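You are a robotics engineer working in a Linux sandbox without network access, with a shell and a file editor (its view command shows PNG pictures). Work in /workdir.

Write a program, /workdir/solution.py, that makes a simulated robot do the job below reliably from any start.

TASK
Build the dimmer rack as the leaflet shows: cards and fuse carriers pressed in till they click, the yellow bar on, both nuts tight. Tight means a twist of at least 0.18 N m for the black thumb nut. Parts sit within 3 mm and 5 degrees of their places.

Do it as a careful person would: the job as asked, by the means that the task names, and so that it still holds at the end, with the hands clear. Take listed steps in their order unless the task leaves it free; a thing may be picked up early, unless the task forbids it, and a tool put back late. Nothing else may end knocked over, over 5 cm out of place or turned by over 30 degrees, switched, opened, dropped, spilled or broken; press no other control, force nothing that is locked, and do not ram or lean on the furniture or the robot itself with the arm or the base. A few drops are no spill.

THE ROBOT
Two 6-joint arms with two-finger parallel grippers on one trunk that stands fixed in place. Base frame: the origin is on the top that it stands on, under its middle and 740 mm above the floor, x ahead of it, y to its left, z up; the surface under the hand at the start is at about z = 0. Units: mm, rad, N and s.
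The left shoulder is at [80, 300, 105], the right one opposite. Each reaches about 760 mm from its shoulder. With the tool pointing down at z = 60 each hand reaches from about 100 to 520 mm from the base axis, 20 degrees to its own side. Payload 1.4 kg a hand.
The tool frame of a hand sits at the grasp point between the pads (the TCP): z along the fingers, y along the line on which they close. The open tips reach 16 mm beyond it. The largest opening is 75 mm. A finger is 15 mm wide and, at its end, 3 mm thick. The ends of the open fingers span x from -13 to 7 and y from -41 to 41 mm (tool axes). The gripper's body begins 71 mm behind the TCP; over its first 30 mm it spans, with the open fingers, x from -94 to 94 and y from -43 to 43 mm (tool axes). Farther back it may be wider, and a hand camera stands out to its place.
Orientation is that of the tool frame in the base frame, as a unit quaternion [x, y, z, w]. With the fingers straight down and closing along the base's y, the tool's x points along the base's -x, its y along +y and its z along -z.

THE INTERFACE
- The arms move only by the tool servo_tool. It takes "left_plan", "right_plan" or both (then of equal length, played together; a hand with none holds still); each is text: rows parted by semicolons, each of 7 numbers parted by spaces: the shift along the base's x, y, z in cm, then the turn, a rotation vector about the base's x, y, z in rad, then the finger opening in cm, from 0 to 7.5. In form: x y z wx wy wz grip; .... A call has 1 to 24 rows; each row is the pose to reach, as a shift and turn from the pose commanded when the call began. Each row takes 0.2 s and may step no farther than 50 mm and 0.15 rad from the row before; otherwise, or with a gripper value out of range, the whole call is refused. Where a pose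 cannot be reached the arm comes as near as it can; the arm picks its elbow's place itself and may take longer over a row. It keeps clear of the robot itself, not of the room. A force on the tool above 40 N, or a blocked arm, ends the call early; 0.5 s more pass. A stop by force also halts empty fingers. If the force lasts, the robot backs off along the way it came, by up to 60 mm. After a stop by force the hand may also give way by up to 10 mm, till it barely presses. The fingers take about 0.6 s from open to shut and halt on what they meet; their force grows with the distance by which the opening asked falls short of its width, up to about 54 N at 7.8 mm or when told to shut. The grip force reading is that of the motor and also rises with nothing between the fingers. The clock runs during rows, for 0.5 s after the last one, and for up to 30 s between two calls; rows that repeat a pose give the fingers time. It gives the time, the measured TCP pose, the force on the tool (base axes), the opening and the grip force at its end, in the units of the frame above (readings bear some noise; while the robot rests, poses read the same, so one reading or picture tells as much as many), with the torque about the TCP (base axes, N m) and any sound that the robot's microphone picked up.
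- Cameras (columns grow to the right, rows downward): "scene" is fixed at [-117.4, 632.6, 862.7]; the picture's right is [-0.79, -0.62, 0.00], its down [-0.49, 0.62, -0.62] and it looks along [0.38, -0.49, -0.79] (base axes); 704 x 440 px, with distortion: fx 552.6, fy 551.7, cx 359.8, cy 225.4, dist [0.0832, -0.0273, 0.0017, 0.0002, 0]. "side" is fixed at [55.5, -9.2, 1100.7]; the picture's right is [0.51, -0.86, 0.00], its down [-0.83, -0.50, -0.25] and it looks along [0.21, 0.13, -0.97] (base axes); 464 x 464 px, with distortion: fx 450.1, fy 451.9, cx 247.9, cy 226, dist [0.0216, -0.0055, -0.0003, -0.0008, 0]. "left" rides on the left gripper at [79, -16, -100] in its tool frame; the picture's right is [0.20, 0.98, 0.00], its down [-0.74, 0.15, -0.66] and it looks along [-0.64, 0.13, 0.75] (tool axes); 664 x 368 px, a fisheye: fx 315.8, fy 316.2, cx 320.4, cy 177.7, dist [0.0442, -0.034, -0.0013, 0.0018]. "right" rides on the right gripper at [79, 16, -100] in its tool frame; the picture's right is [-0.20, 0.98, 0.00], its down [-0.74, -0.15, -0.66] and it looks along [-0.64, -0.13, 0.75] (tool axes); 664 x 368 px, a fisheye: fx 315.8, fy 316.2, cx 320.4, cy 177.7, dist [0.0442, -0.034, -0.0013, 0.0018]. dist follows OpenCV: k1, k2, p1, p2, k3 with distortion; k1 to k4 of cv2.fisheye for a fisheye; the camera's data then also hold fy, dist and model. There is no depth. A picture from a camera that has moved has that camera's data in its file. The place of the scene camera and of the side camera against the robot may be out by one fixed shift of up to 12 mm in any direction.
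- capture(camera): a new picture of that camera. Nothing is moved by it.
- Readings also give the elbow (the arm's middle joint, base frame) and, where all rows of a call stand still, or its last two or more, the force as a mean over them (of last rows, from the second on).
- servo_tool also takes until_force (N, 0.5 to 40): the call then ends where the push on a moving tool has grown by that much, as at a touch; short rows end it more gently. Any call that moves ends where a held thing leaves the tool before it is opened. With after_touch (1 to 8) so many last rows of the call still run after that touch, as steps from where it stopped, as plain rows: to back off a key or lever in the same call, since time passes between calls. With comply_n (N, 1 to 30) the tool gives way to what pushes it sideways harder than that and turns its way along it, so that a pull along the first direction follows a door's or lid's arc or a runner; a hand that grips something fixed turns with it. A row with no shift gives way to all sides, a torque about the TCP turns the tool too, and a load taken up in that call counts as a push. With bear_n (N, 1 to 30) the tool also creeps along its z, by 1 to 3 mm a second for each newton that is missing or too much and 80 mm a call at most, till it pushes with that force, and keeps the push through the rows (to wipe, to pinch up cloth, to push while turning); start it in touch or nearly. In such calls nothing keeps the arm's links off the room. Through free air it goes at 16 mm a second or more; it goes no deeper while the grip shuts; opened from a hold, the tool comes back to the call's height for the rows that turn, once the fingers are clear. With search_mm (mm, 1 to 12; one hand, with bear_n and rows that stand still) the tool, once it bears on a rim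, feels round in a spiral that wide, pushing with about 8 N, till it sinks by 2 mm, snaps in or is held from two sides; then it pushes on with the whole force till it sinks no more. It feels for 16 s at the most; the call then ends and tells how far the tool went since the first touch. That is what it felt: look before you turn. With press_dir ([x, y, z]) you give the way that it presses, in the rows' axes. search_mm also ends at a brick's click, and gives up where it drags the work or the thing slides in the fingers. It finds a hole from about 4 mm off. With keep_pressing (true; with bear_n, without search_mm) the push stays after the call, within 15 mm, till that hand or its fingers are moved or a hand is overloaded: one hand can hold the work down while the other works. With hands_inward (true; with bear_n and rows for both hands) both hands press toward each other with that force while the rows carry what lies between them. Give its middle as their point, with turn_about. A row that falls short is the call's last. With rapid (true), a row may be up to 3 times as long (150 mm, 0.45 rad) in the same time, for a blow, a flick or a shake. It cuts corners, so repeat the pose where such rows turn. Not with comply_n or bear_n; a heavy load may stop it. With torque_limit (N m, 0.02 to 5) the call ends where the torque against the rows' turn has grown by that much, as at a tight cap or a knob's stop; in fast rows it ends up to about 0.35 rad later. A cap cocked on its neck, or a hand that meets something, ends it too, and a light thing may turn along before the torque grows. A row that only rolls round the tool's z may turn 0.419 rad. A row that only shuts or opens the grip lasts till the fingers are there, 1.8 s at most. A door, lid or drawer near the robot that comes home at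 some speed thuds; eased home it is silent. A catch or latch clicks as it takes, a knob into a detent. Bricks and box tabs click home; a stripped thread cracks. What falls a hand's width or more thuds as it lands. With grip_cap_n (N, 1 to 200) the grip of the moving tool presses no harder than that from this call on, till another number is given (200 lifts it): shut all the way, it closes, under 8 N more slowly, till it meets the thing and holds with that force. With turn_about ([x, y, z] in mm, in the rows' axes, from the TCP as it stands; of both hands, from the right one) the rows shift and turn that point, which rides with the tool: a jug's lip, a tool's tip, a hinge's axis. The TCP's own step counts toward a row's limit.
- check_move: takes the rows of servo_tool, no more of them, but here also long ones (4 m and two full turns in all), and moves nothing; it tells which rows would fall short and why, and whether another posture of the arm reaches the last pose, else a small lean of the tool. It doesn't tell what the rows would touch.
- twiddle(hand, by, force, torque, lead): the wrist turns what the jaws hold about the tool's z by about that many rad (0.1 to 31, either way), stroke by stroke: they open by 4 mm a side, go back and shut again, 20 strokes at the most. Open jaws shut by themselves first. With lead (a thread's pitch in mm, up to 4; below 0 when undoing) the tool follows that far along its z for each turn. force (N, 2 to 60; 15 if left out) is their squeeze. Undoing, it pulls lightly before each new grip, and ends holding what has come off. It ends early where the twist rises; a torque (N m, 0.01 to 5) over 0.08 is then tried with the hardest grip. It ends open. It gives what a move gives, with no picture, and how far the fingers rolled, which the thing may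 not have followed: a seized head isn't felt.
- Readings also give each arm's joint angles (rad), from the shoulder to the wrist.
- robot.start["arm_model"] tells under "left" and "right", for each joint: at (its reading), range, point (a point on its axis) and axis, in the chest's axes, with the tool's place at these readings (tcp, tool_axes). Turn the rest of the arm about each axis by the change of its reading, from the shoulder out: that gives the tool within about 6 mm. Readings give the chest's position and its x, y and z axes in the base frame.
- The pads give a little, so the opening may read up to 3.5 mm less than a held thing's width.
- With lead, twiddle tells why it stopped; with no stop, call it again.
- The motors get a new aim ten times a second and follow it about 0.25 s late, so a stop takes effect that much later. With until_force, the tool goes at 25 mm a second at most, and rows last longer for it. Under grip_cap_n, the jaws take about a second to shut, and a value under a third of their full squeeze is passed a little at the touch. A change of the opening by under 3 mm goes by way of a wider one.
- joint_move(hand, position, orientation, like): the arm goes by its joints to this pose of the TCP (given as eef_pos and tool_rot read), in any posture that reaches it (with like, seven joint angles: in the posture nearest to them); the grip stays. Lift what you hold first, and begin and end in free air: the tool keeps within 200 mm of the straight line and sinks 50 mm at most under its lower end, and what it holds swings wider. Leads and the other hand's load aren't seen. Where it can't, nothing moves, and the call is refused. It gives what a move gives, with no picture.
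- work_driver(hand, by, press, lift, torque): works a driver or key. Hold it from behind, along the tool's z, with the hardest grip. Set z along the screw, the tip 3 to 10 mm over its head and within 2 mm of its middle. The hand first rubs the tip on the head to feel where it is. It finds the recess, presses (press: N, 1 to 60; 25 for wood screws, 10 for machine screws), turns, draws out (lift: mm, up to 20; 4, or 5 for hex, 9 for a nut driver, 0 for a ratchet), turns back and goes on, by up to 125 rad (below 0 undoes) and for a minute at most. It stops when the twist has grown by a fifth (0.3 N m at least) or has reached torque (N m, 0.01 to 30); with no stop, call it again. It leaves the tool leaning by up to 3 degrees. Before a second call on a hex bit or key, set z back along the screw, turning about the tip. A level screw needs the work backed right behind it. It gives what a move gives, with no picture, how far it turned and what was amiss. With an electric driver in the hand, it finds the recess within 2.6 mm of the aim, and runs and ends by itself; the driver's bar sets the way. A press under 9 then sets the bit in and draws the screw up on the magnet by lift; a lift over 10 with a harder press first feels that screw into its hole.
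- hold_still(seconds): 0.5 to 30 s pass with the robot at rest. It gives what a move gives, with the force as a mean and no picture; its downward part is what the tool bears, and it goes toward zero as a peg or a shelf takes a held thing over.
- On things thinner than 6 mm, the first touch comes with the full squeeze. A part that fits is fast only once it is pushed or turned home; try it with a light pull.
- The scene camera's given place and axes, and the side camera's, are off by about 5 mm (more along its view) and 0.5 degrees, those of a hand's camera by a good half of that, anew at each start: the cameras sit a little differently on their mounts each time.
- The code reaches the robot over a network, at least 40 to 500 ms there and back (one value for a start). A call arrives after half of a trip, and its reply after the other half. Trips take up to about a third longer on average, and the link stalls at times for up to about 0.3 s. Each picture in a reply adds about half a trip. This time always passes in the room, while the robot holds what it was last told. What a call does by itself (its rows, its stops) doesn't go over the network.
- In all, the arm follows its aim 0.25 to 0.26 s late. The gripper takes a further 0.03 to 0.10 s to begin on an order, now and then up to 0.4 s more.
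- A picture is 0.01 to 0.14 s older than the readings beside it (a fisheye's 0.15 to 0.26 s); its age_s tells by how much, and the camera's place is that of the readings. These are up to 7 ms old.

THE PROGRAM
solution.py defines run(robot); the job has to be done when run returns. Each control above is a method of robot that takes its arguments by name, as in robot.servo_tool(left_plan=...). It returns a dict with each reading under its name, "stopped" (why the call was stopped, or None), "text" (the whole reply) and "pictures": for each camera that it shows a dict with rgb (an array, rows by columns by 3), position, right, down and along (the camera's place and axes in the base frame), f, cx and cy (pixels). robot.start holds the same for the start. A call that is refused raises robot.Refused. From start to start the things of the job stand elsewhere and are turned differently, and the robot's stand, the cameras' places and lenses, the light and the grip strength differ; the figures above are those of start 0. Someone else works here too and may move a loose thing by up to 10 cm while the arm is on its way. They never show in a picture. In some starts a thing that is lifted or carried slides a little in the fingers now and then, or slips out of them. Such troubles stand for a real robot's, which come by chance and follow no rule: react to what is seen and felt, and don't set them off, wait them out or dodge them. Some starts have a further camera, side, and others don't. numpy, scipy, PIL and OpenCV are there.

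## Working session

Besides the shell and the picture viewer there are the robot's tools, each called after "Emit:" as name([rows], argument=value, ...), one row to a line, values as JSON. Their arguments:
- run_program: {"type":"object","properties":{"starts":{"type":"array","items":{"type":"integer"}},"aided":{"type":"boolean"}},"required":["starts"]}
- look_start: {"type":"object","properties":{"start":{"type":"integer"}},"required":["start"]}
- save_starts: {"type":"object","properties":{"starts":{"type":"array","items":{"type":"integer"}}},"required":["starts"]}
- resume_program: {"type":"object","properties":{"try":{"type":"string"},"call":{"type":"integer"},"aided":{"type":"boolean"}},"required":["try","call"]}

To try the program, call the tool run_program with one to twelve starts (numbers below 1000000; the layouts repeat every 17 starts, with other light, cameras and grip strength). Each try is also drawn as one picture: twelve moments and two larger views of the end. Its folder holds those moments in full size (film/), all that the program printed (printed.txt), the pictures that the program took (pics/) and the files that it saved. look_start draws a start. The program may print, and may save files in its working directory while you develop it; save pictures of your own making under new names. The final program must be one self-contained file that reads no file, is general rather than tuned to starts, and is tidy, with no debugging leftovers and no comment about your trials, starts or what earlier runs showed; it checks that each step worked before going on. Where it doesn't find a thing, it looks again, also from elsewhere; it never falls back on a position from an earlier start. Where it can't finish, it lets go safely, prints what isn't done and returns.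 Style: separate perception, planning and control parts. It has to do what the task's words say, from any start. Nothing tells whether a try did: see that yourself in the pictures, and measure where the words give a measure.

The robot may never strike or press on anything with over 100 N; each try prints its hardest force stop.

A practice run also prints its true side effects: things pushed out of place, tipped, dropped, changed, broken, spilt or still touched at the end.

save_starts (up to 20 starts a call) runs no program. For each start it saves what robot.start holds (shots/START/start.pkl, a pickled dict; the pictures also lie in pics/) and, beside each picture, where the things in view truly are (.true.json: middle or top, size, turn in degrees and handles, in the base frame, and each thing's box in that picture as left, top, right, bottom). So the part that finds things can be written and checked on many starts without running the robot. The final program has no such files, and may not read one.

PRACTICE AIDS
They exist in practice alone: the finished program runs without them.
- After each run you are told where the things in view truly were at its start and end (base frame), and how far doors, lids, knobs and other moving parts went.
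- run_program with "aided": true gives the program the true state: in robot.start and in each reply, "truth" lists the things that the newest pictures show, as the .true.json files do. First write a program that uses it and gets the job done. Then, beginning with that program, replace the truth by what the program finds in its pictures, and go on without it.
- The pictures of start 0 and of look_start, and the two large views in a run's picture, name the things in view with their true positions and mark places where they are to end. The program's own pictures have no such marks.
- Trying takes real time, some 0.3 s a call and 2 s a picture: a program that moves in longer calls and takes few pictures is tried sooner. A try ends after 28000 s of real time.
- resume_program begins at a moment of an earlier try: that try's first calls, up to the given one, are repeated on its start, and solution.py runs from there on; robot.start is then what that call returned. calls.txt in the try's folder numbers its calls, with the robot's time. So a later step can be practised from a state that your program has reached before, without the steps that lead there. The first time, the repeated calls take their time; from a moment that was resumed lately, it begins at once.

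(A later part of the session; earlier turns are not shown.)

View /workdir/tmp/m0.png

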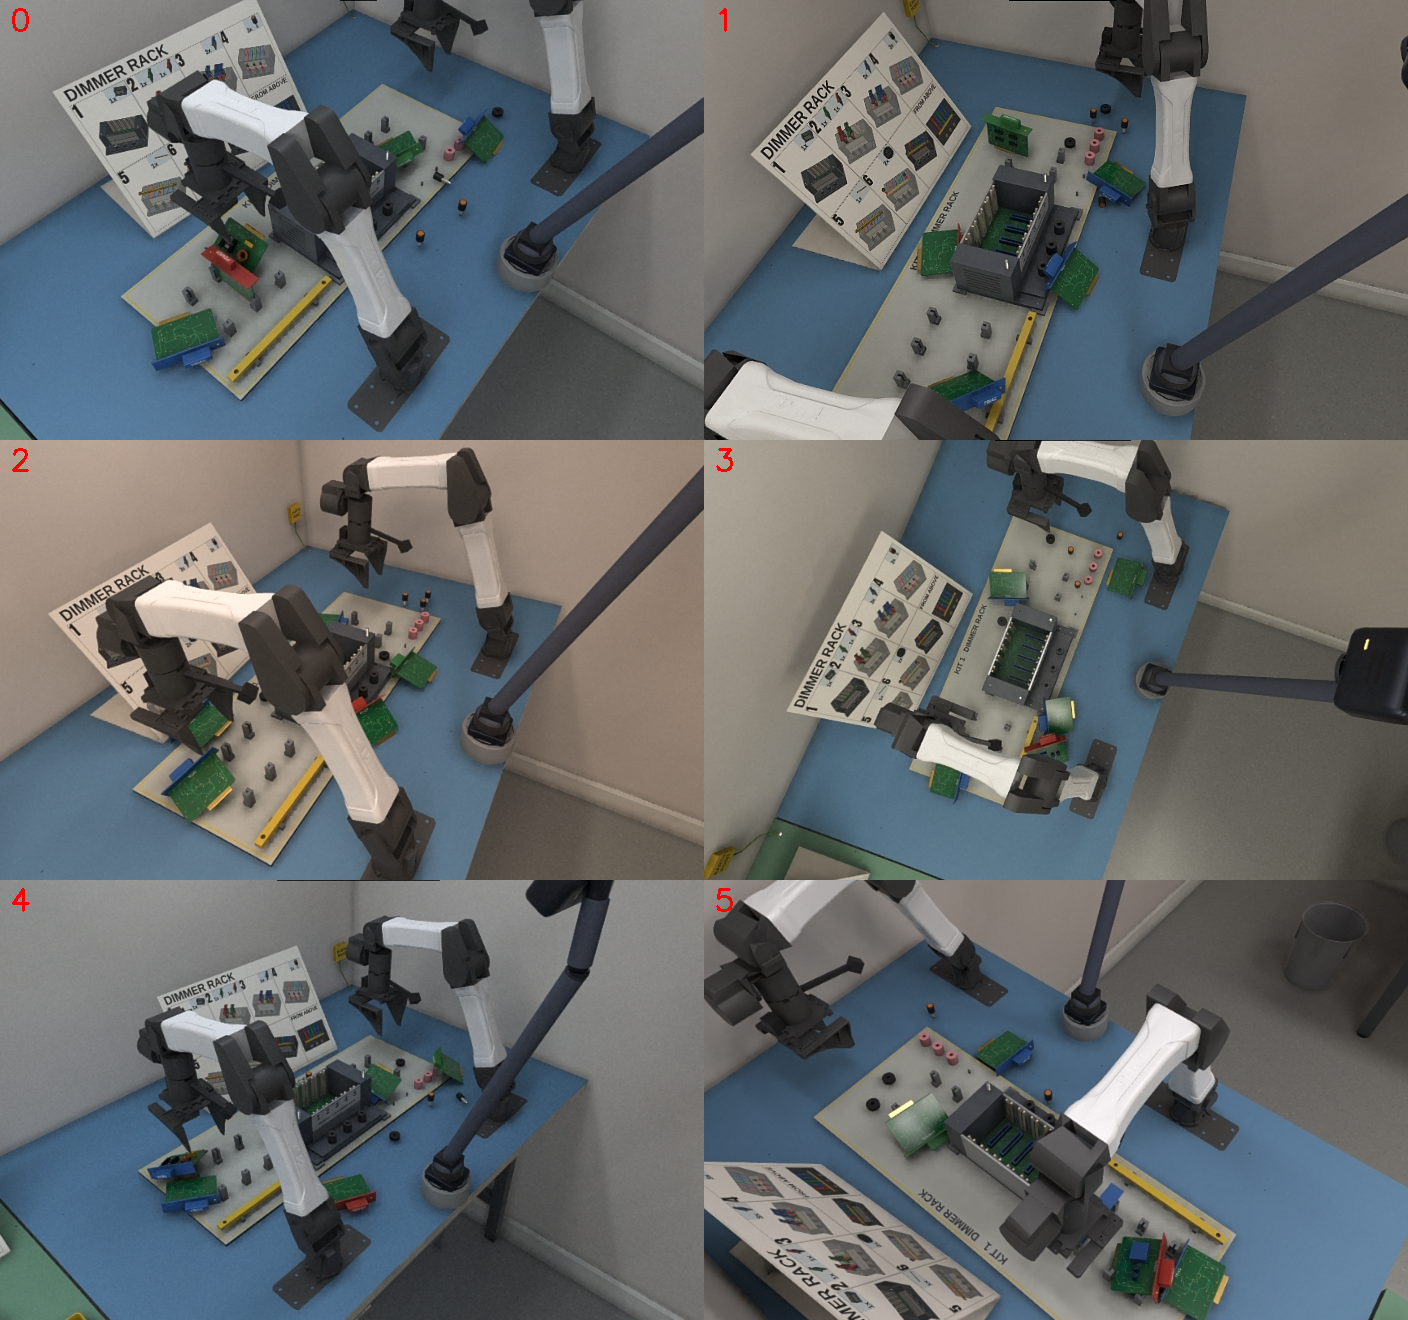

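View /workdir/tmp/m1.png

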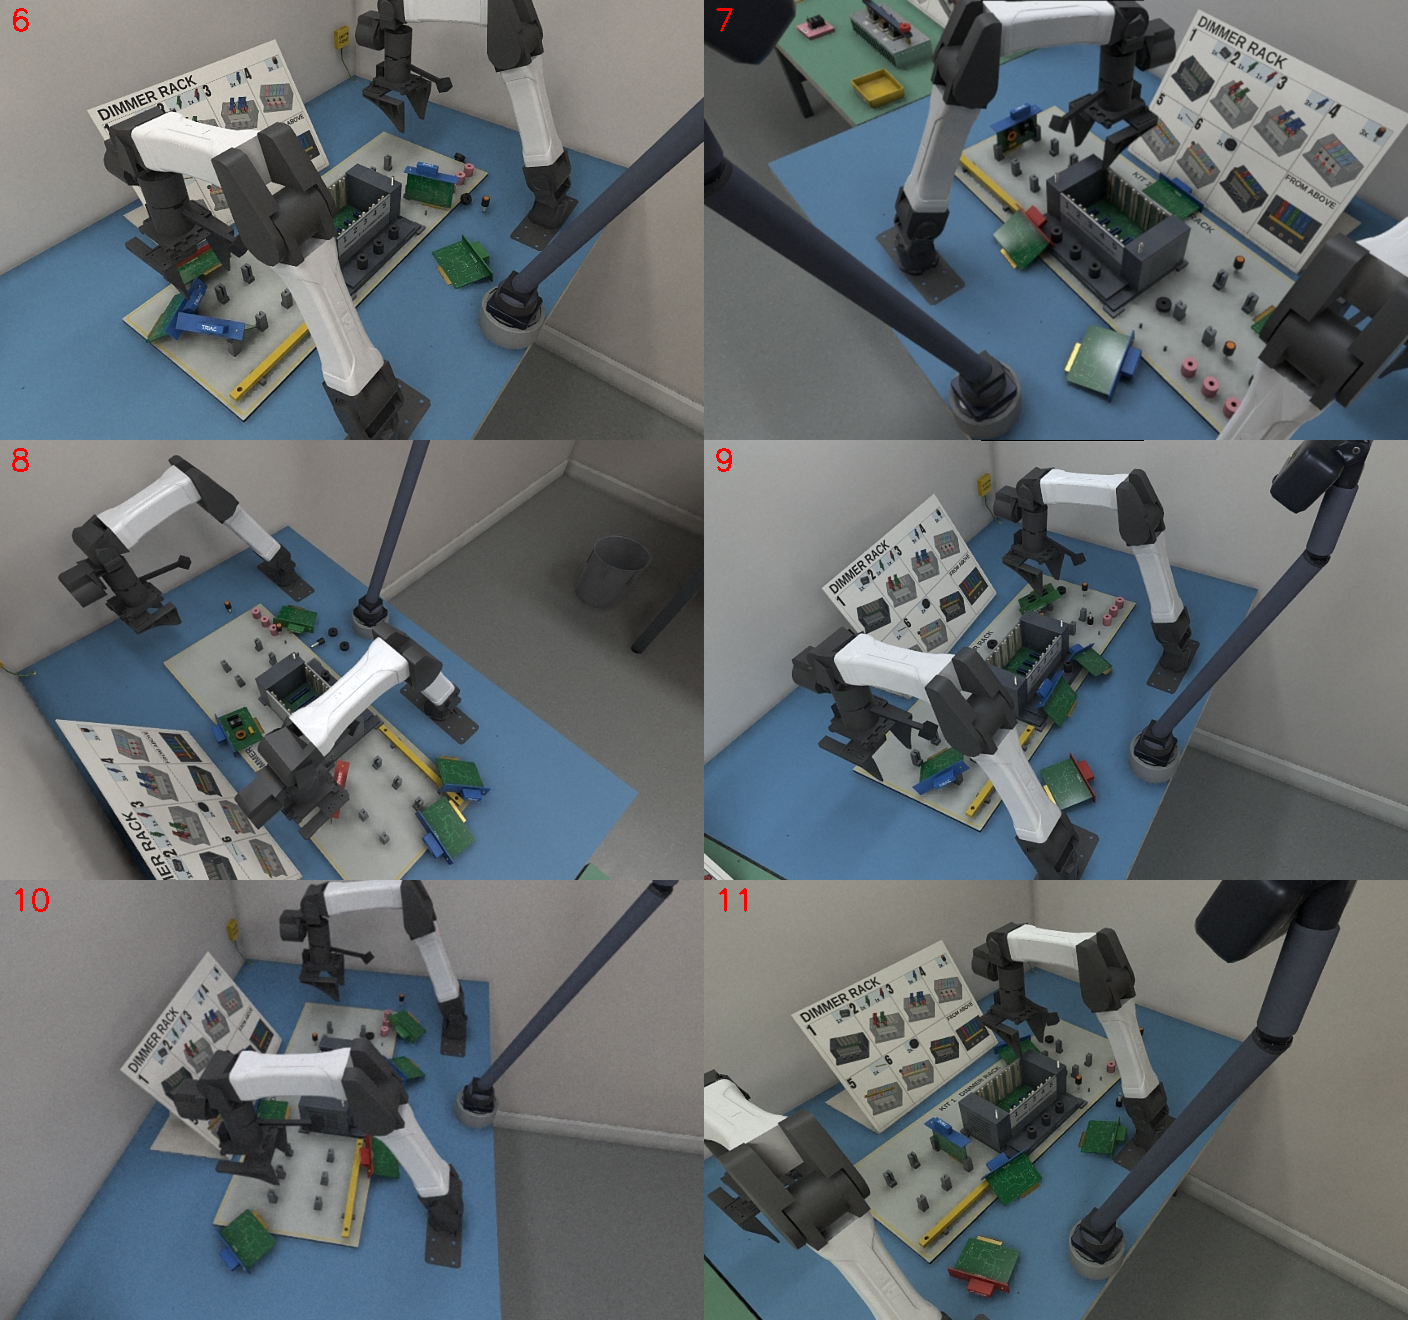

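View /workdir/tmp/m2.png

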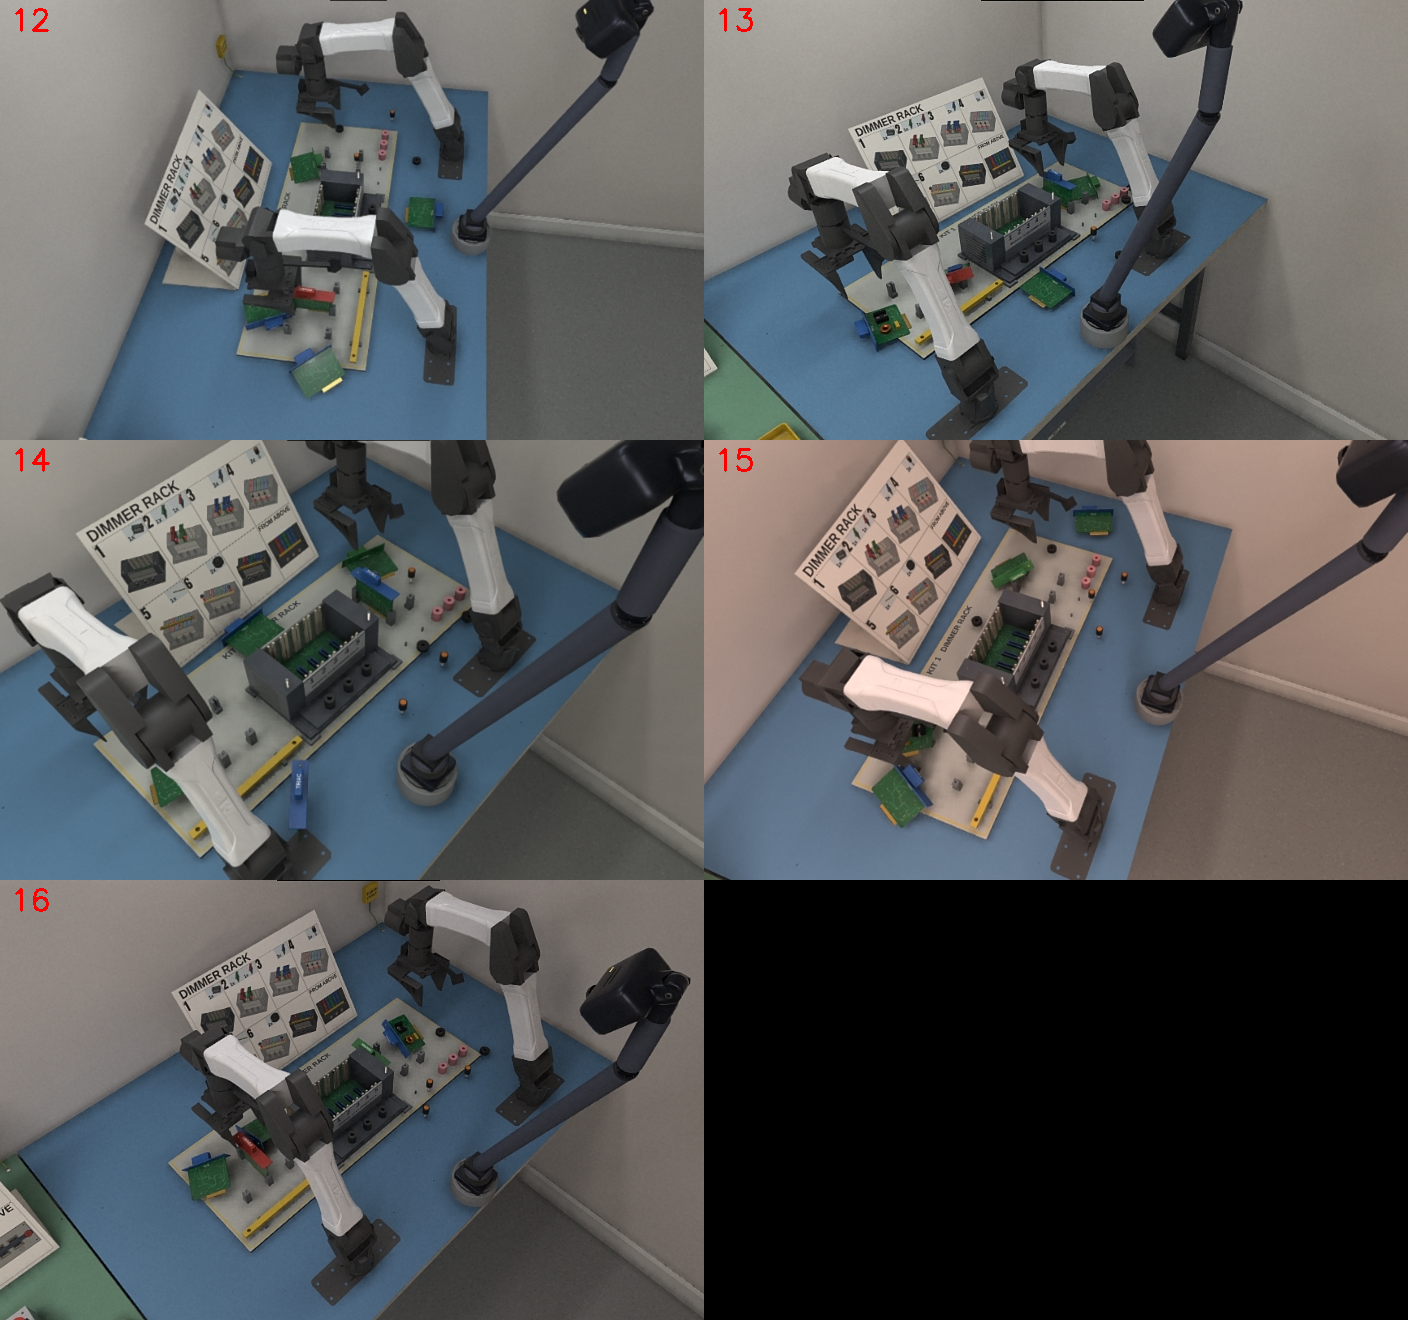

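Emit:
save_starts(starts=[17,18,19,20,34,35,36,51])

```text
shots/17: start.pkl, pics/000_scene.true.json, pics/000_right.true.json, pics/000_left.true.json, pics/000_side.true.json
shots/18: start.pkl, pics/000_scene.true.json, pics/000_right.true.json, pics/000_left.true.json, pics/000_side.true.json
shots/19: start.pkl, pics/000_scene.true.json, pics/000_right.true.json, pics/000_left.true.json, pics/000_side.true.json
shots/20: start.pkl, pics/000_scene.true.json, pics/000_right.true.json, pics/000_left.true.json, pics/000_side.true.json
shots/34: start.pkl, pics/000_scene.true.json, pics/000_right.true.json, pics/000_left.true.json, pics/000_side.true.json
shots/35: start.pkl, pics/000_scene.true.json, pics/000_right.true.json, pics/000_left.true.json, pics/000_side.true.json
shots/36: start.pkl, pics/000_scene.true.json, pics/000_right.true.json, pics/000_left.true.json, pics/000_side.true.json
shots/51: start.pkl, pics/000_scene.true.json, pics/000_right.true.json, pics/000_left.true.json, pics/000_side.true.json
```

```bash
cd /workdir; python3 -c "
import json,glob,pickle
for s in (0,17,34,51,1,18,35):
    T={}
    for f in glob.glob(f'shots/{s}/pics/*.true.json'):
        for t in json.load(open(f))['things']:
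            T[(t['name'],tuple(t['centre']))]=t
    d=pickle.load(open(f'shots/{s}/start.pkl','rb'))
    print('== start',s,[(k,p['position'].tolist(),p['f']) for k,p in d['pictures'].items()])
    for k in sorted(T):
        t=T[k]
        if 'card' in t['name'] or 'rack' in t['name']: print('  ',t['name'],t['centre'],t['yaw'],t['tilt'])
"
cat > tmp/mont2.py <<'E'
import pickle,cv2,numpy as np,sys
def load(s): return pickle.load(open(f'/workdir/shots/{s}/start.pkl','rb'))
ims=[]
for s in (7,14,1,13):
    im=load(s)['pictures']['scene']['rgb'][...,::-1]
    box={7:(440,0,700,260),14:(70,10,330,270),1:(30,10,290,270),13:(130,60,330,260)}[s]
    ims.append(cv2.resize(im[box[1]:box[3],box[0]:box[2]],(650,650),interpolation=cv2.INTER_CUBIC))
cv2.imwrite('tmp/a.png',np.hstack(ims[:2]))
E
python3 tmp/mont2.py
```

```text
== start 0 [('scene', [-117.4, 632.6, 862.7], 552.6), ('right', [320.0, -279.8, 225.3], 315.8), ('left', [319.9, 281.3, 217.7], 315.8), ('side', [55.5, -9.2, 1100.7], 450.1)]
   control card [348.0, -69.0, 36.0] -154.0 79
   dimmer rack case [325.0, 115.0, 66.0] -90.0 0
   power card [370.0, 364.0, 60.0] -90.0 2
   rack kitting board [375.0, 115.0, 22.0] -90.0 0
   triac card [231.0, -231.0, 28.0] 7.0 57
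   triac card [365.0, 481.0, 20.0] 151.0 87
   triac card [414.0, 314.0, 43.0] 90.0 127
== start 17 [('scene', [-298.3, -351.0, 796.4], 561.1), ('right', [320.6, -280.1, 225.4], 315.8), ('left', [320.2, 281.1, 216.8], 315.8), ('side', [-365.7, 857.3, 1021.5], 651.6)]
   control card [348.0, -69.0, 36.0] -154.0 79
   dimmer rack case [325.0, 115.0, 66.0] -90.0 0
   power card [370.0, 364.0, 60.0] -90.0 2
   rack kitting board [375.0, 115.0, 22.0] -90.0 0
   triac card [231.0, -231.0, 28.0] 7.0 57
   triac card [365.0, 481.0, 20.0] 151.0 87
   triac card [414.0, 314.0, 43.0] 90.0 127
== start 34 [('scene', [-261.8, 866.1, 1082.8], 590.0), ('right', [320.4, -279.6, 225.4], 315.8), ('left', [310.7, 205.2, 227.9], 315.8), ('side', [140.0, 343.9, 1088.0], 476.9)]
   control card [348.0, -69.0, 36.0] -154.0 79
   dimmer rack case [325.0, 115.0, 66.0] -90.0 0
   power card [370.0, 364.0, 60.0] -90.0 2
   rack kitting board [375.0, 115.0, 22.0] -90.0 0
   triac card [231.0, -231.0, 28.0] 7.0 57
   triac card [365.0, 481.0, 20.0] 151.0 87
   triac card [414.0, 314.0, 43.0] 90.0 127
== start 51 [('scene', [-146.2, 1021.7, 988.2], 590.0), ('right', [322.0, -282.3, 225.3], 315.8), ('left', [320.9, 278.9, 216.7], 315.8), ('side', [-427.0, 1671.3, 1544.2], 651.6)]
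   control card [348.0, -69.0, 36.0] -154.0 79
   dimmer rack case [325.0, 115.0, 66.0] -90.0 0
   power card [370.0, 364.0, 60.0] -90.0 2
   rack kitting board [375.0, 115.0, 22.0] -90.0 0
   triac card [231.0, -231.0, 28.0] 7.0 57
   triac card [365.0, 481.0, 20.0] 151.0 87
   triac card [414.0, 314.0, 43.0] 90.0 127
== start 1 [('scene', [53.5, 404.6, 915.1], 567.4), ('right', [109.2, -610.1, 219.4], 315.8), ('left', [320.9, 281.7, 214.8], 315.8), ('side', [-199.9, -587.6, 914.6], 463.2)]
   control card [441.0, -430.0, 58.0] 81.0 4
   power card [461.0, -130.0, 20.0] -157.0 89
   triac card [189.0, -405.0, 16.0] 29.0 84
   triac card [210.0, -143.0, 30.0] -9.0 54
   triac card [306.0, 122.0, 52.0] 104.0 65
== start 18 [('scene', [29.8, 421.1, 894.0], 578.2), ('right', [108.9, -612.5, 219.5], 315.8), ('left', [320.8, 279.9, 215.0], 315.8), ('side', [-205.9, -615.7, 893.6], 468.9)]
   control card [441.0, -430.0, 58.0] 81.0 4
   power card [461.0, -130.0, 20.0] -157.0 89
   triac card [189.0, -405.0, 16.0] 29.0 84
   triac card [210.0, -143.0, 30.0] -9.0 54
   triac card [306.0, 122.0, 52.0] 104.0 65
== start 35 [('scene', [63.2, 461.2, 867.9], 573.8), ('right', [108.8, -610.5, 219.5], 315.8), ('left', [321.5, 281.6, 214.9], 315.8), ('side', [636.8, 533.5, 693.7], 574.4)]
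   control card [441.0, -430.0, 58.0] 81.0 4
   power card [461.0, -130.0, 20.0] -157.0 89
   triac card [189.0, -405.0, 16.0] 29.0 84
   triac card [210.0, -143.0, 30.0] -9.0 54
   triac card [306.0, 122.0, 52.0] 104.0 65
```

```bash
cd /workdir; cat > solution.py <<'E'
import numpy as np, pickle, time, os
from scipy.spatial.transform import Rotation as Rot
DOWN=np.array([[-1,0,0],[0,1,0],[0,0,-1.]])
def run(robot):
    print(os.getcwd(), [a for a in dir(robot) if not a.startswith('_')])
    print(robot.start.keys())
    print(robot.start.get('truth'))
    log=[]
    def jm(h,p,R):
        t=time.time()
        try:
            r=robot.joint_move(hand=h,position=list(map(float,p)),orientation=list(map(float,Rot.from_matrix(R).as_quat())))
        except robot.Refused as e:
            print('refused',h,p,e); return None
        print('jm',time.time()-t,r['text'],r.keys())
        t=time.time()
        c=robot.capture(camera=h)
        print('cap',time.time()-t,c['text'][:300],c.keys())
        log.append((h,p,R,r,c))
        return r
    ry=lambda d:Rot.from_euler('y',d,degrees=True).as_matrix()
    rz=lambda d:Rot.from_euler('z',d,degrees=True).as_matrix()
    t=time.time()
    r=robot.servo_tool(left_plan='0 0 4 0 0 0 7.5;0 0 8 0 0 0 7.5;0 0 12 0 0 0 7.5',right_plan='0 0 4 0 0 0 7.5;0 0 8 0 0 0 7.5;0 0 12 0 0 0 7.5')
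    print(time.time()-t,r['text'],r.keys(),r['pictures'].keys())
    r=robot.check_move(left_plan='0 0 10 0 0 0 7.5;50 0 10 0 0 0 7.5')
    print(r['text'],r.keys())
    jm('left',[520,150,200],ry(-15)@DOWN)
    jm('left',[540,220,170],ry(-15)@DOWN)
    jm('left',[540,90,170],ry(-15)@DOWN)
    jm('left',[540,90,110],ry(-15)@DOWN)
    jm('left',[540,230,110],ry(-15)@DOWN)
    jm('left',[330,115,200],ry(20)@DOWN)
    jm('left',[300,115,180],ry(0)@DOWN)
    jm('left',[280,115,160],ry(35)@DOWN)
    jm('left',[350,370,170],ry(20)@DOWN)
    jm('left',[300,300,250],DOWN)
    jm('right',[300,-150,150],ry(20)@DOWN)
    pickle.dump(log,open('log.pkl','wb'))
E
```

```text
(no output)
```

Emit:
run_program(starts=[0], aided=true)

```text
start 0: the program ran to its end; ended at 5 s after 14 calls; force stops 0; side effects: none; picture: runs/003_start0/film.png
truly, at the start (base frame, mm): locking bar middle [255.0, 367.0, 23.0], turned -90.0 degrees; power card middle [370.0, 364.0, 60.0], turned -90.0 degrees; triac card middle [365.0, 481.0, 20.0], turned 151.0 degrees; control card middle [348.0, -69.0, 36.0], turned -154.0 degrees; triac card middle [231.0, -231.0, 28.0], turned 7.0 degrees; triac card middle [414.0, 314.0, 43.0], turned 90.0 degrees; fuse carrier middle [179.0, 76.0, 20.0], turned 116.0 degrees; fuse carrier middle [158.0, -37.0, 20.0], turned 29.0 degrees; fuse carrier middle [232.0, -84.0, 16.0], turned 90.0 degrees; black thumb nut middle [252.0, -341.0, 8.0], turned -17.0 degrees; black thumb nut middle [470.0, 109.0, 16.0], turned 91.0 degrees; dimmer rack case middle [325.0, 115.0, 66.0], turned -90.0 degrees; rack kitting board middle [375.0, 115.0, 22.0], turned -90.0 degrees; leaflet middle [660.0, 159.0, 133.0], turned -96.0 degrees
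truly, at the end (base frame, mm): locking bar middle [255.0, 367.0, 23.0], turned -90.0 degrees; power card middle [370.0, 364.0, 60.0], turned -90.0 degrees; triac card middle [365.0, 481.0, 20.0], turned 151.0 degrees; control card middle [348.0, -69.0, 36.0], turned -154.0 degrees; triac card middle [231.0, -231.0, 28.0], turned 7.0 degrees; triac card middle [414.0, 314.0, 43.0], turned 90.0 degrees; fuse carrier middle [179.0, 76.0, 20.0], turned 116.0 degrees; fuse carrier middle [158.0, -37.0, 20.0], turned 29.0 degrees; fuse carrier middle [232.0, -84.0, 16.0], turned 90.0 degrees; black thumb nut middle [252.0, -341.0, 8.0], turned -17.0 degrees; black thumb nut middle [470.0, 109.0, 16.0], turned 91.0 degrees; leaflet middle [660.0, 159.0, 133.0], turned -96.0 degrees; rack kitting board middle [375.0, 115.0, 22.0], turned -90.0 degrees; dimmer rack case middle [325.0, 115.0, 66.0], turned -90.0 degrees
 the arm can', 'right_eef_pos', 'right_tool_rot', 'right_force', 'right_ft_torque', 'right_finger_gap', 'right_finger_force', 'right_joint angles', 'right_elbow', 'right hand out of reach, approached as far as the arm can', "left joints allow a turn about the tool's z of", "right joints allow a turn about the tool's z of", 'chest position', 'chest axes', 'truth', 'pictures']) dict_keys([])
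left hand would fall short: row 1, 2 (row 1: joint 4 at its end (1 is at the shoulder); short by 100.0 mm and 0.0 rad; no clear posture reaches the last pose from here) dict_keys(['stopped', 'text', 'left hand would fall short', 'truth', 'pictures'])
refused left [520, 150, 200] it found no way there; nothing moved
refused left [540, 220, 170] it found no way there; nothing moved
refused left [540, 90, 170] it found no way there; nothing moved
refused left [540, 90, 110] it found no way there; nothing moved
jm 0.8430097103118896 time: 3.1
left_eef_pos: [539.9, 230.0, 113.0]
left_tool_rot: [0.001, 0.991, -0.001, 0.132]
left_force: [-3.7, 0.6, -1.4]
left_ft_torque: [0.02, -0.05, -0.01]
left_finger_gap: 75.0
left_finger_force: 0.0
left_joint angles: [0.145, 0.911, 0.0, 0.536, 1.431, 1.606, 0.138]
left_elbow: [286.1, 267.1, 267.2]
right_eef_pos: [395.9, -296.8, 142.3]
right_tool_rot: [0.002, 1.0, 0.002, -0.017]
right_force: [-0.4, -0.8, 0.8]
right_ft_torque: [0.02, -0.02, 0.02]
right_finger_gap: 75.0
right_finger_force: 0.1
right_joint angles: [0.005, 0.468, 0.0, 1.182, 1.527, 1.567, 0.009]
right_elbow: [199.1, -299.1, 341.1]
chest position: [-0.1, 0.1, 104.8]
chest axes: [[1.0, 0.0, 0.0], [0.0, 1.0, 0.0], [0.0, 0.0, 1.0]] dict_keys(['stopped', 'text', 'time', 'left_eef_pos', 'left_tool_rot', 'left_force', 'left_ft_torque', 'left_finger_gap', 'left_finger_force', 'left_joint angles', 'left_elbow', 'right_eef_pos', 'right_tool_rot', 'right_force', 'right_ft_torque', 'right_finger_gap', 'right_finger_force', 'right_joint angles', 'right_elbow', 'chest position', 'chest axes', 'truth', 'pictures'])
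cap 1.5400543212890625 taken dict_keys(['stopped', 'text', 'taken', 'truth', 'pictures'])
refused left [330, 115, 200] it found no way there; nothing moved
refused left [300, 115, 180] it found no way there; nothing moved
refused left [280, 115, 160] it found no way there; nothing moved
refused left [350, 370, 170] it found no way there; nothing moved
refused left [300, 300, 250] it found no way there; nothing moved
refused right [300, -150, 150] it found no way there; nothing moved
```

```bash
cd /workdir; ls -R runs | head -40; cat runs/003_start0/calls.txt; head -c 6500 runs/003_start0/printed.txt | cut -c1-1500
```

```text
runs:
003_start0

runs/003_start0:
calls.txt
film
film.png
log.pkl
pics
printed.txt
solution.py

runs/003_start0/film:
00_0s.png
01_0s.png
02_0s.png
03_0s.png
04_0s.png
05_0s.png
06_5s.png
07_5s.png
08_5s.png
09_5s.png
10_5s.png
11_5s.png

runs/003_start0/pics:
000_left.json
000_left.png
000_right.json
000_right.png
000_scene.json
000_scene.png
000_side.json
000_side.png
008_left.json
008_left.png
1 0.9 s servo_tool
2 1.1 s check_move
3 3.1 s joint_move
4 3.3 s capture
/workdir/runs/003_start0 ['Refused', 'start']
dict_keys(['stopped', 'text', 'time', 'left_eef_pos', 'left_tool_rot', 'left_force', 'left_ft_torque', 'left_finger_gap', 'left_finger_force', 'left_joint angles', 'left_elbow', 'right_eef_pos', 'right_tool_rot', 'right_force', 'right_ft_torque', 'right_finger_gap', 'right_finger_force', 'right_joint angles', 'right_elbow', 'chest position', 'chest axes', 'truth', 'pictures', 'arm_model'])
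[{'name': 'locking bar', 'centre': [255.0, 367.0, 23.0], 'size': [236.0, 14.0, 10.0], 'yaw': -90.0, 'tilt': 0, 'foot_top_z': [18.0, 28.0]}, {'name': 'power card', 'centre': [370.0, 364.0, 60.0], 'size': [26.0, 112.0, 100.0], 'yaw': -90.0, 'tilt': 2, 'foot_top_z': [10.0, 111.0]}, {'name': 'triac card', 'centre': [365.0, 481.0, 20.0], 'size': [26.0, 112.0, 100.0], 'yaw': 151.0, 'tilt': 87, 'foot_top_z': [4.0, 35.0]}, {'name': 'control card', 'centre': [348.0, -69.0, 36.0], 'size': [26.0, 112.0, 100.0], 'yaw': -154.0, 'tilt': 79, 'foot_top_z': [-7.0, 79.0]}, {'name': 'triac card', 'centre': [231.0, -231.0, 28.0], 'size': [26.0, 112.0, 100.0], 'yaw': 7.0, 'tilt': 57, 'foot_top_z': [-11.0, 66.0]}, {'name': 'triac card', 'centre': [414.0, 314.0, 43.0], 'size': [26.0, 112.0, 100.0], 'yaw': 90.0, 'tilt': 127, 'foot_top_z': [2.0, 85.0]}, {'name': 'fuse carrier', 'centre': [179.0, 76.0, 20.0], 'size': [16.0, 16.0, 40.0], 'yaw': 116.0, 'tilt': 0, 'foot_top_z': [0.0, 40.0]}, {'name': 'fuse carrier', 'centre': [158.0, -37.0, 20.0], 'size': [16.0, 16.0, 40.0], 'yaw': 29.0, 'tilt': 0, 'foot_top_z': [0.0, 40.0]}, {'name': 'fuse carrier', 'centre': [232.0, -84.0, 16.0], 'size': [16.0, 16.0, 40.0], 'yaw': 90.0, 'tilt': 90, 'foot_top_z': [4.0, 27.0]}, {'name': 'black thumb nut', 'centre': [252.0, -341.0, 8.0], 'size': [26.0, 26.0, 15.0], 'yaw': -17.0, 'tilt': 0, 'foot_top_z': [0.0, 15.0]}, {'name': 'black thumb nut', 'centre': [470.0, 109.0, 16.0], 'size': [26.0, 26.0, 15.0], 'yaw': 91.0, 'tilt
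0.7010626792907715 time: 0.9
left_eef_pos: [396.7, 295.1, 149.9]
left_tool_rot: [0.001, 1.0, -0.004, -0.005]
left_force: [-3.3, 0.1, -0.5]
left_ft_torque: [-0.03, -0.03, -0.01]
left_finger_gap: 75.0
left_finger_force: 0.0
left_joint angles: [0.01, 0.452, 0.0, 1.171, 1.529, 1.564, 0.007]
left_elbow: [195.0, 299.0, 343.0]
left hand out of reach, approached as far as the arm can: row 1 (row 1: joint 4 at its end (1 is at the shoulder); short by 5.0 mm and 0.0 rad)
right_eef_pos: [395.5, -296.6, 142.2]
right_tool_rot: [0.002, 1.0, 0.002, -0.018]
right_force: [-1.1, 0.0, -1.1]
right_ft_torque: [0.0, -0.01, -0.05]
right_finger_gap: 75.0
right_finger_force: 0.0
right_joint angles: [0.007, 0.469, 0.0, 1.182, 1.527, 1.567, 0.009]
right_elbow: [199.1, -299.1, 341.1]
right hand out of reach, approached as far as the arm can: row 1 (row 1: joint 4 at its end (1 is at the shoulder); short by 18.0 mm and 0.0 rad)
left joints allow a turn about the tool's z of: [2.094, -2.094]
right joints allow a turn about the tool's z of: [2.094, -2.094]
chest position: [-0.1, 0.1, 104.8]
chest axes: [[1.0, 0.0, 0.0], [0.0, 1.0, 0.0], [0.0, 0.0, 1.0]] dict_keys(['stopped', 'text', 'time', 'left_eef_pos', 'left_tool_rot', 'left_force', 'left_ft_torque', 'left_finger_gap', 'left_finger_force', 'left_joint angles', 'left_elbow', 'left hand out of reach, approached as far as the arm can', 'right_eef_pos', 'right_tool_rot', 'right_force', 'right_ft_torque', 'right_finger_gap', 'right_finger_force', 'right_joint angles', 'right_elbow', 'right hand out of reach, approached as far as the arm can', "left joints allow a turn about the tool's z of", "right joints allow a turn about the tool's z of", 'chest position', 'chest axes', 'truth', 'pictures']) dict_keys([])
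left hand would fall short: row 1, 2 (row 1: joint 4 at its end (1 is at the shoulder); short by 100.0 mm and 0.0 rad; no clear posture reaches the last pose from here) dict_keys(['stopped', 'text', 'left hand would fall short', 'truth', 'pictures'])
refused left [520, 150, 200] it found no way there; nothing moved
refused left [540, 220, 170] it found no way there; nothing moved
refused left [540, 90, 170] it found no way there; nothing moved
refused left [540, 90, 110] it found no way there; nothing moved
jm 0.8430097103118896 time: 3.1
left_eef_pos: [539.9, 230.0, 113.0]
left_tool_rot: [0.001, 0.991, -0.001, 0.132]
left_force: [-3.7, 0.6, -1.4]
left_ft_torque: [0.02, -0.05, -0.01]
left_finger_gap: 75.0
left_finger_force: 0.0
left_joint angles: [0.145, 0.911, 0.0, 0.536, 1.431, 1.606, 0.138]
left_elbow: [286.1, 267.1, 267.2]
right_eef_pos: [395.9, -296.8, 142.3]
right_tool_rot: [0.002, 1.0, 0.002, -0.017]
right_force: [-0.4, -0.8, 0.8]
right_ft_torque: [0.02, -0.02, 0.02]
right_finger_gap: 75.0
right_finger_force: 0.1
right_joint angles: [0.005, 0.468, 0.0, 1.182, 1.527, 1.567, 0.009]
right_elbow: [199.1, -299.1, 341.1]
chest position: [-0.1, 0.1, 104.8]
chest axes: [[1.0, 0.0, 0.0], [0.0, 1.0, 0.0], [0.0, 0.0, 1.0]] dict_keys(['stopped', 'text', 'time', 'left_eef_pos', 'left_tool_rot', 'left_force', 'left_ft_torque', 'left_finger_gap', 'left_finger_force', 'left_joint angles', 'left_elbow', 'right_eef_pos', 'right_tool_rot', 'right_force', 'right_ft_torque', 'right_finger_gap', 'right_finger_force', 'right_joint angles', 'right_elbow', 'chest position', 'chest axes', 'truth', 'pictures'])
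cap 1.5400543212890625 taken dict_keys(['stopped', 'text', 'taken', 'truth', 'pictures'])
refused left [330, 115, 200] it found no way there; nothing moved
refused left [300, 115, 180] it found no way there; nothing moved
refused left [280, 115, 160] it found no way there; nothing moved
refused left [350, 370, 170] it found no way there; nothing moved
refused left [300, 300, 250] it found no way there; nothing moved
refused right [300, -150, 150] it found no way there; nothing moved
```

```bash
cd /workdir; cat > tmp/k0.py <<'E'
import pickle,numpy as np
from scipy.spatial.transform import Rotation as Rot
np.set_printoptions(precision=3,suppress=True,linewidth=150)
for s in (0,1,7):
  d=pickle.load(open(f'shots/{s}/start.pkl','rb'))
  for h in('left','right'):
    m=d['arm_model'][h]
    at=np.array(m['at']);P=np.array(m['point']);A=np.array(m['axis']);tcp=np.array(m['tcp']);Rt=np.array(m['tool_axes']).T
    # go to reference config
    ref=np.array([0,0,0,np.pi/2,0,np.pi/2,0])
    P=P.copy();A=A.copy()
    for j in range(7):
        if j==2: continue
        R=Rot.from_rotvec(A[j]/np.linalg.norm(A[j])*(ref[j]-at[j])).as_matrix()
        for k in range(j+1,7):
            P[k]=P[j]+R@(P[k]-P[j]);A[k]=R@A[k]
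        tcp=P[j]+R@(tcp-P[j]);Rt=R@Rt
    if s==0: print(h,P,A,Rt,sep='\n')
    print(h,P[3],P[4],tcp)
    pic=d['pictures'][h];R=Rot.from_quat(d[h+'_tool_rot']).as_matrix()
    print(' cam',R.T@(pic['position']-d[h+'_eef_pos']),R.T@pic['right'],R.T@pic['down'],R.T@pic['along'])
E
python3 tmp/k0.py
```

```text
left
[[ 60.    300.    -40.9  ]
 [ 80.001 299.954   0.   ]
 [ 80.001 299.954   0.   ]
 [ 79.95  300.028 264.041]
 [325.007 299.963 324.035]
 [399.015 300.057 363.564]
 [434.321 299.97  323.996]]
[[ 0.  0. -1.]
 [ 0.  1.  0.]
 [ 0.  0.  0.]
 [ 0.  1. -0.]
 [ 0.  1. -0.]
 [ 0. -0.  1.]
 [-1.  0.  0.]]
[[-0.  0.  1.]
 [-0.  1. -0.]
 [-1. -0. -0.]]
left [ 79.95  300.028 264.041] [325.007 299.963 324.035] [565.309 299.974 279.987]
 cam [  79.521  -15.308 -100.651] [0.203 0.979 0.001] [-0.738  0.154 -0.657] [-0.643  0.133  0.754]
right
[[  60.    -300.     -40.9  ]
 [  80.    -300.019    0.   ]
 [  80.    -300.019    0.   ]
 [  79.951 -300.024  264.036]
 [ 325.028 -299.917  324.032]
 [ 399.067 -299.931  363.504]
 [ 434.409 -299.932  324.031]]
[[ 0.  0.  1.]
 [-0.  1.  0.]
 [ 0.  0.  0.]
 [-0.  1.  0.]
 [-0.  1.  0.]
 [-0. -0. -1.]
 [ 1.  0. -0.]]
[[-0. -0.  1.]
 [ 0.  1.  0.]
 [-1. -0. -0.]]
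right [  79.951 -300.024  264.036] [ 325.028 -299.917  324.032] [ 565.401 -299.977  279.93 ]
 cam [  79.748   17.197 -100.576] [-0.202  0.979  0.001] [-0.739 -0.152 -0.656] [-0.643 -0.133  0.754]
left [ 80.035 299.975 264.036] [324.985 299.926 324.053] [565.278 299.939 280.058]
 cam [  78.841  -15.549 -100.369] [ 0.204  0.979 -0.001] [-0.74   0.153 -0.656] [-0.642  0.134  0.755]
right [  80.028 -299.94   264.066] [ 325.06  -300.004  323.985] [ 565.315 -300.03   279.923]
 cam [  79.037   17.437 -100.432] [-0.203  0.979 -0.001] [-0.739 -0.153 -0.656] [-0.642 -0.132  0.755]
left [ 79.976 299.969 264.053] [324.989 300.033 324.063] [565.34  300.068 280.016]
 cam [  79.249  -15.745 -100.104] [ 0.203  0.979 -0.001] [-0.738  0.152 -0.657] [-0.643  0.134  0.754]
right [  79.979 -299.966  263.991] [ 325.01  -300.023  324.   ] [ 565.308 -300.007  280.032]
 cam [  79.718   17.097 -100.454] [-0.201  0.98   0.001] [-0.739 -0.151 -0.656] [-0.642 -0.133  0.755]
```

View /workdir/runs/003_start0/pics/008_left.png

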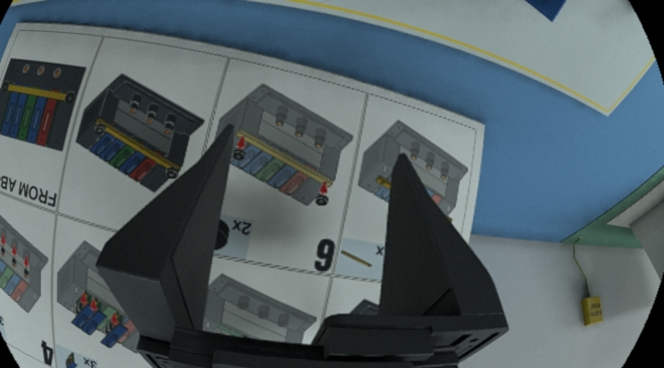

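```bash
mkdir -p /workdir/src /workdir/dev; cd /workdir
cat > src/a_base.py <<'E'
import math
import time

import cv2
import numpy as np
from scipy.spatial.transform import Rotation

# =====================================================================================
# Geometry helpers (mm, rad; poses are 4 x 4 matrices)
# =====================================================================================

EX, EY, EZ = np.eye(3)
HANDS = ("left", "right")


def unit(v):
    v = np.asarray(v, float)
    return v / np.maximum(np.linalg.norm(v, axis=-1, keepdims=True), 1e-12)


def rot(vector):
    return Rotation.from_rotvec(np.asarray(vector, float)).as_matrix()


def rotvec(matrix):
    return Rotation.from_matrix(matrix).as_rotvec()


def pose(R=np.eye(3), p=(0.0, 0.0, 0.0)):
    R, p = np.asarray(R, float), np.asarray(p, float)
    T = np.zeros(np.broadcast_shapes(R.shape[:-2], p.shape[:-1]) + (4, 4))
    T[..., :3, :3], T[..., :3, 3], T[..., 3, 3] = R, p, 1.0
    return T


def shift(x=0.0, y=0.0, z=0.0):
    return pose(p=(x, y, z))


def spin(axis, angle):
    return pose(rot(np.multiply.outer(angle, axis)))


def inv(T):
    R = np.swapaxes(T[..., :3, :3], -1, -2)
    return pose(R, -(R @ T[..., :3, 3:])[..., 0])


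def apply(T, points):
    """Points (n x 3) moved by a pose, or by each of a stack of poses."""
    points = np.asarray(points, float)
    if points.ndim == 1:
        return T[..., :3, :3] @ points + T[..., :3, 3]
    return points @ np.swapaxes(T[..., :3, :3], -1, -2) + T[..., None, :3, 3]


def moved(T, by):
    """The pose shifted along the axes that it is given in."""
    return pose(T[..., :3, :3], T[..., :3, 3] + by)


def frame(z, y_hint):
    """Axes with the given z and a y as near to the hint as can be."""
    z = unit(z)
    x = unit(np.cross(y_hint, z))
    return np.stack([x, np.cross(z, x), np.broadcast_to(z, x.shape)], axis=-1)


def gap_between(A, B):
    """Distance and angle between two poses."""
    return (float(np.linalg.norm(A[:3, 3] - B[:3, 3])),
            float(np.linalg.norm(rotvec(A[:3, :3] @ B[:3, :3].T))))


def blend(A, B, share):
    turn = rotvec(B[:3, :3] @ A[:3, :3].T)
    share = np.asarray(share, float)
    return pose(rot(np.multiply.outer(share, turn)) @ A[:3, :3],
                A[:3, 3] + np.multiply.outer(share, B[:3, 3] - A[:3, 3]))


# =====================================================================================
# Arm kinematics. Both arms use one convention: yaw, three pitches, wrist yaw, roll.
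# =====================================================================================

ARM_BASE = {"left": np.array([60.0, 300.0, 105.0]), "right": np.array([60.0, -300.0, 105.0])}
SHOULDER_OUT, UPPER_ARM, FOREARM, WRIST_LINK = 20.0, 264.0, (245.0, 60.0), 74.0
WRIST_TO_TCP = np.array([44.0, 0.0, 166.3])
TOOL_AT_ZERO = np.array([[0.0, 0.0, 1.0], [0.0, 1.0, 0.0], [-1.0, 0.0, 0.0]])
JOINT_LOW = np.array([-2.5, -1.5359, -1.5359, -1.5359, -1.5359, -2.0595])
JOINT_HIGH = np.array([2.5, 2.0595, 1.4835, 1.5359, 1.5359, 2.0595])


def joints_from_reading(hand, angles):
    a, side = angles, (1.0 if hand == "left" else -1.0)
    return np.array([-side * a[0], a[1], a[3] - math.pi / 2, a[4], side * (a[5] - math.pi / 2), -side * a[6]])


def axis_turn(axis, angle):
    c, s = np.cos(angle), np.sin(angle)
    i, j = (axis + 1) % 3, (axis + 2) % 3
    R = np.zeros(np.shape(angle) + (3, 3))
    R[..., axis, axis], R[..., i, i], R[..., j, j], R[..., i, j], R[..., j, i] = 1.0, c, c, -s, s
    return R


def arm_chain(hand, q):
    """Shoulder, elbow, forearm end and wrist points, the joint axes and the tool's pose."""
    q = np.asarray(q, float)
    R1 = axis_turn(2, q[..., 0])
    R2 = R1 @ axis_turn(1, q[..., 1])
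    R3 = R2 @ axis_turn(1, q[..., 2])
    R4 = R3 @ axis_turn(1, q[..., 3])
    R5 = R4 @ axis_turn(2, q[..., 4])
    tool = R5 @ axis_turn(0, q[..., 5]) @ TOOL_AT_ZERO
    shoulder = ARM_BASE[hand] + SHOULDER_OUT * R1[..., 0]
    elbow = shoulder + UPPER_ARM * R2[..., 2]
    fore = elbow + FOREARM[0] * R3[..., 0] + FOREARM[1] * R3[..., 2]
    wrist = fore + WRIST_LINK * R4[..., 0]
    points = np.stack([shoulder, elbow, fore, wrist], axis=-2)
    axes = np.stack([R1[..., 2], R1[..., 1], R1[..., 1], R1[..., 1], R4[..., 2], R5[..., 0]], axis=-2)
    return points, axes, pose(tool, wrist + tool @ WRIST_TO_TCP)


def forward(hand, q):
    return arm_chain(hand, q)[2]


def inverse(hand, T):
    """Joint angles for tool poses, and their least distance from a joint's end (below 0: out of reach)."""
    R = T[..., :3, :3]
    wrist = T[..., :3, 3] - R @ WRIST_TO_TCP - ARM_BASE[hand]
    yaw = np.arctan2(wrist[..., 1], wrist[..., 0])
    M = axis_turn(2, -yaw) @ R @ TOOL_AT_ZERO.T
    wrist_yaw = np.arcsin(np.clip(M[..., 1, 0], -1, 1))
    pitch = np.arctan2(-M[..., 2, 0], M[..., 0, 0])
    pitch = np.where(pitch < -2.0, pitch + 2 * math.pi, pitch)
    roll = np.arctan2(-M[..., 1, 2], M[..., 1, 1])
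    out = np.hypot(wrist[..., 0], wrist[..., 1]) - SHOULDER_OUT - WRIST_LINK * np.cos(pitch)
    up = wrist[..., 2] + WRIST_LINK * np.sin(pitch)
    span, fore = np.hypot(out, up), math.hypot(*FOREARM)
    cosine = (span ** 2 - UPPER_ARM ** 2 - fore ** 2) / (2 * UPPER_ARM * fore)
    bend = np.arccos(np.clip(cosine, -1, 1))
    shoulder = np.arctan2(out, up) - np.arctan2(fore * np.sin(bend), UPPER_ARM + fore * np.cos(bend))
    elbow = bend - math.atan2(FOREARM[0], FOREARM[1])
    q = np.stack([yaw, shoulder, elbow, pitch - shoulder - elbow, wrist_yaw, roll], axis=-1)
    margin = np.minimum(q - JOINT_LOW, JOINT_HIGH - q).min(axis=-1)
    return q, np.minimum(margin, np.where(cosine > 0.9, 3.0 * (0.96 - cosine), 1.0))
E
cat > tmp/k1.py <<'E'
exec(open('/workdir/src/a_base.py').read())
import pickle
np.set_printoptions(precision=3,suppress=True,linewidth=150)
L=pickle.load(open('runs/003_start0/log.pkl','rb'))
ds=[pickle.load(open(f'shots/{s}/start.pkl','rb')) for s in (0,1,7)]+[L[0][3]]
for d in ds:
  for h in HANDS:
    q=joints_from_reading(h,d[h+'_joint angles']);T=forward(h,q)
    M=pose(Rotation.from_quat(d[h+'_tool_rot']).as_matrix(),d[h+'_eef_pos'])
    print(h,T[:3,3]-M[:3,3],gap_between(T,M),inverse(h,M)[0]-q,inverse(h,M)[1])
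q=np.random.uniform(JOINT_LOW,JOINT_HIGH,(10000,6));T=forward('left',q);q2,m=inverse('left',T)
ok=m>0;print(ok.mean(),np.abs(forward('left',q2[ok])-T[ok]).max(),(np.abs(q2-q).max(1)<1e-6).mean())
E
python3 tmp/k1.py
```

```text
left [ 0.088  0.196 -0.156] (0.26590313282191735, 0.000879588295373271) [-0.001  0.    -0.001  0.001  0.001 -0.001] 0.14173905874259063
right [ 0.46  -0.391 -0.285] (0.6675768546864733, 0.0006481820676253169) [ 0.001 -0.002  0.002 -0.     0.     0.001] 0.09322984876459262
left [0.432 0.4   0.189] (0.6184318463496548, 0.001391810248903293) [-0.    -0.001  0.003 -0.001 -0.001 -0.   ] 0.1547937423630954
right [-0.285  0.009 -0.019] (0.28547158805528133, 0.0022372724403497755) [ 0.    -0.    -0.    -0.     0.001 -0.002] 0.18702720330011902
left [ 0.367 -0.111 -0.189] (0.42776603080660164, 0.002377632319317089) [ 0.001  0.    -0.001  0.002 -0.001 -0.   ] 0.09071352635325036
right [-0.056 -0.191  0.32 ] (0.37659772760458415, 0.001811050170179246) [-0.     0.001  0.    -0.001  0.001  0.001] 0.10841843376288818
left [-0.147 -0.254  0.152] (0.33042438693779774, 0.0011906378208554251) [ 0.     0.004 -0.007  0.004  0.     0.   ] 0.004336027048835067
right [-0.316 -0.495  0.151] (0.6062653971298521, 0.001507205235852982) [ 0.001 -0.     0.001 -0.002  0.     0.001] 0.010731201658457534
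0.7202 9.094947017729282e-13 0.7326
```

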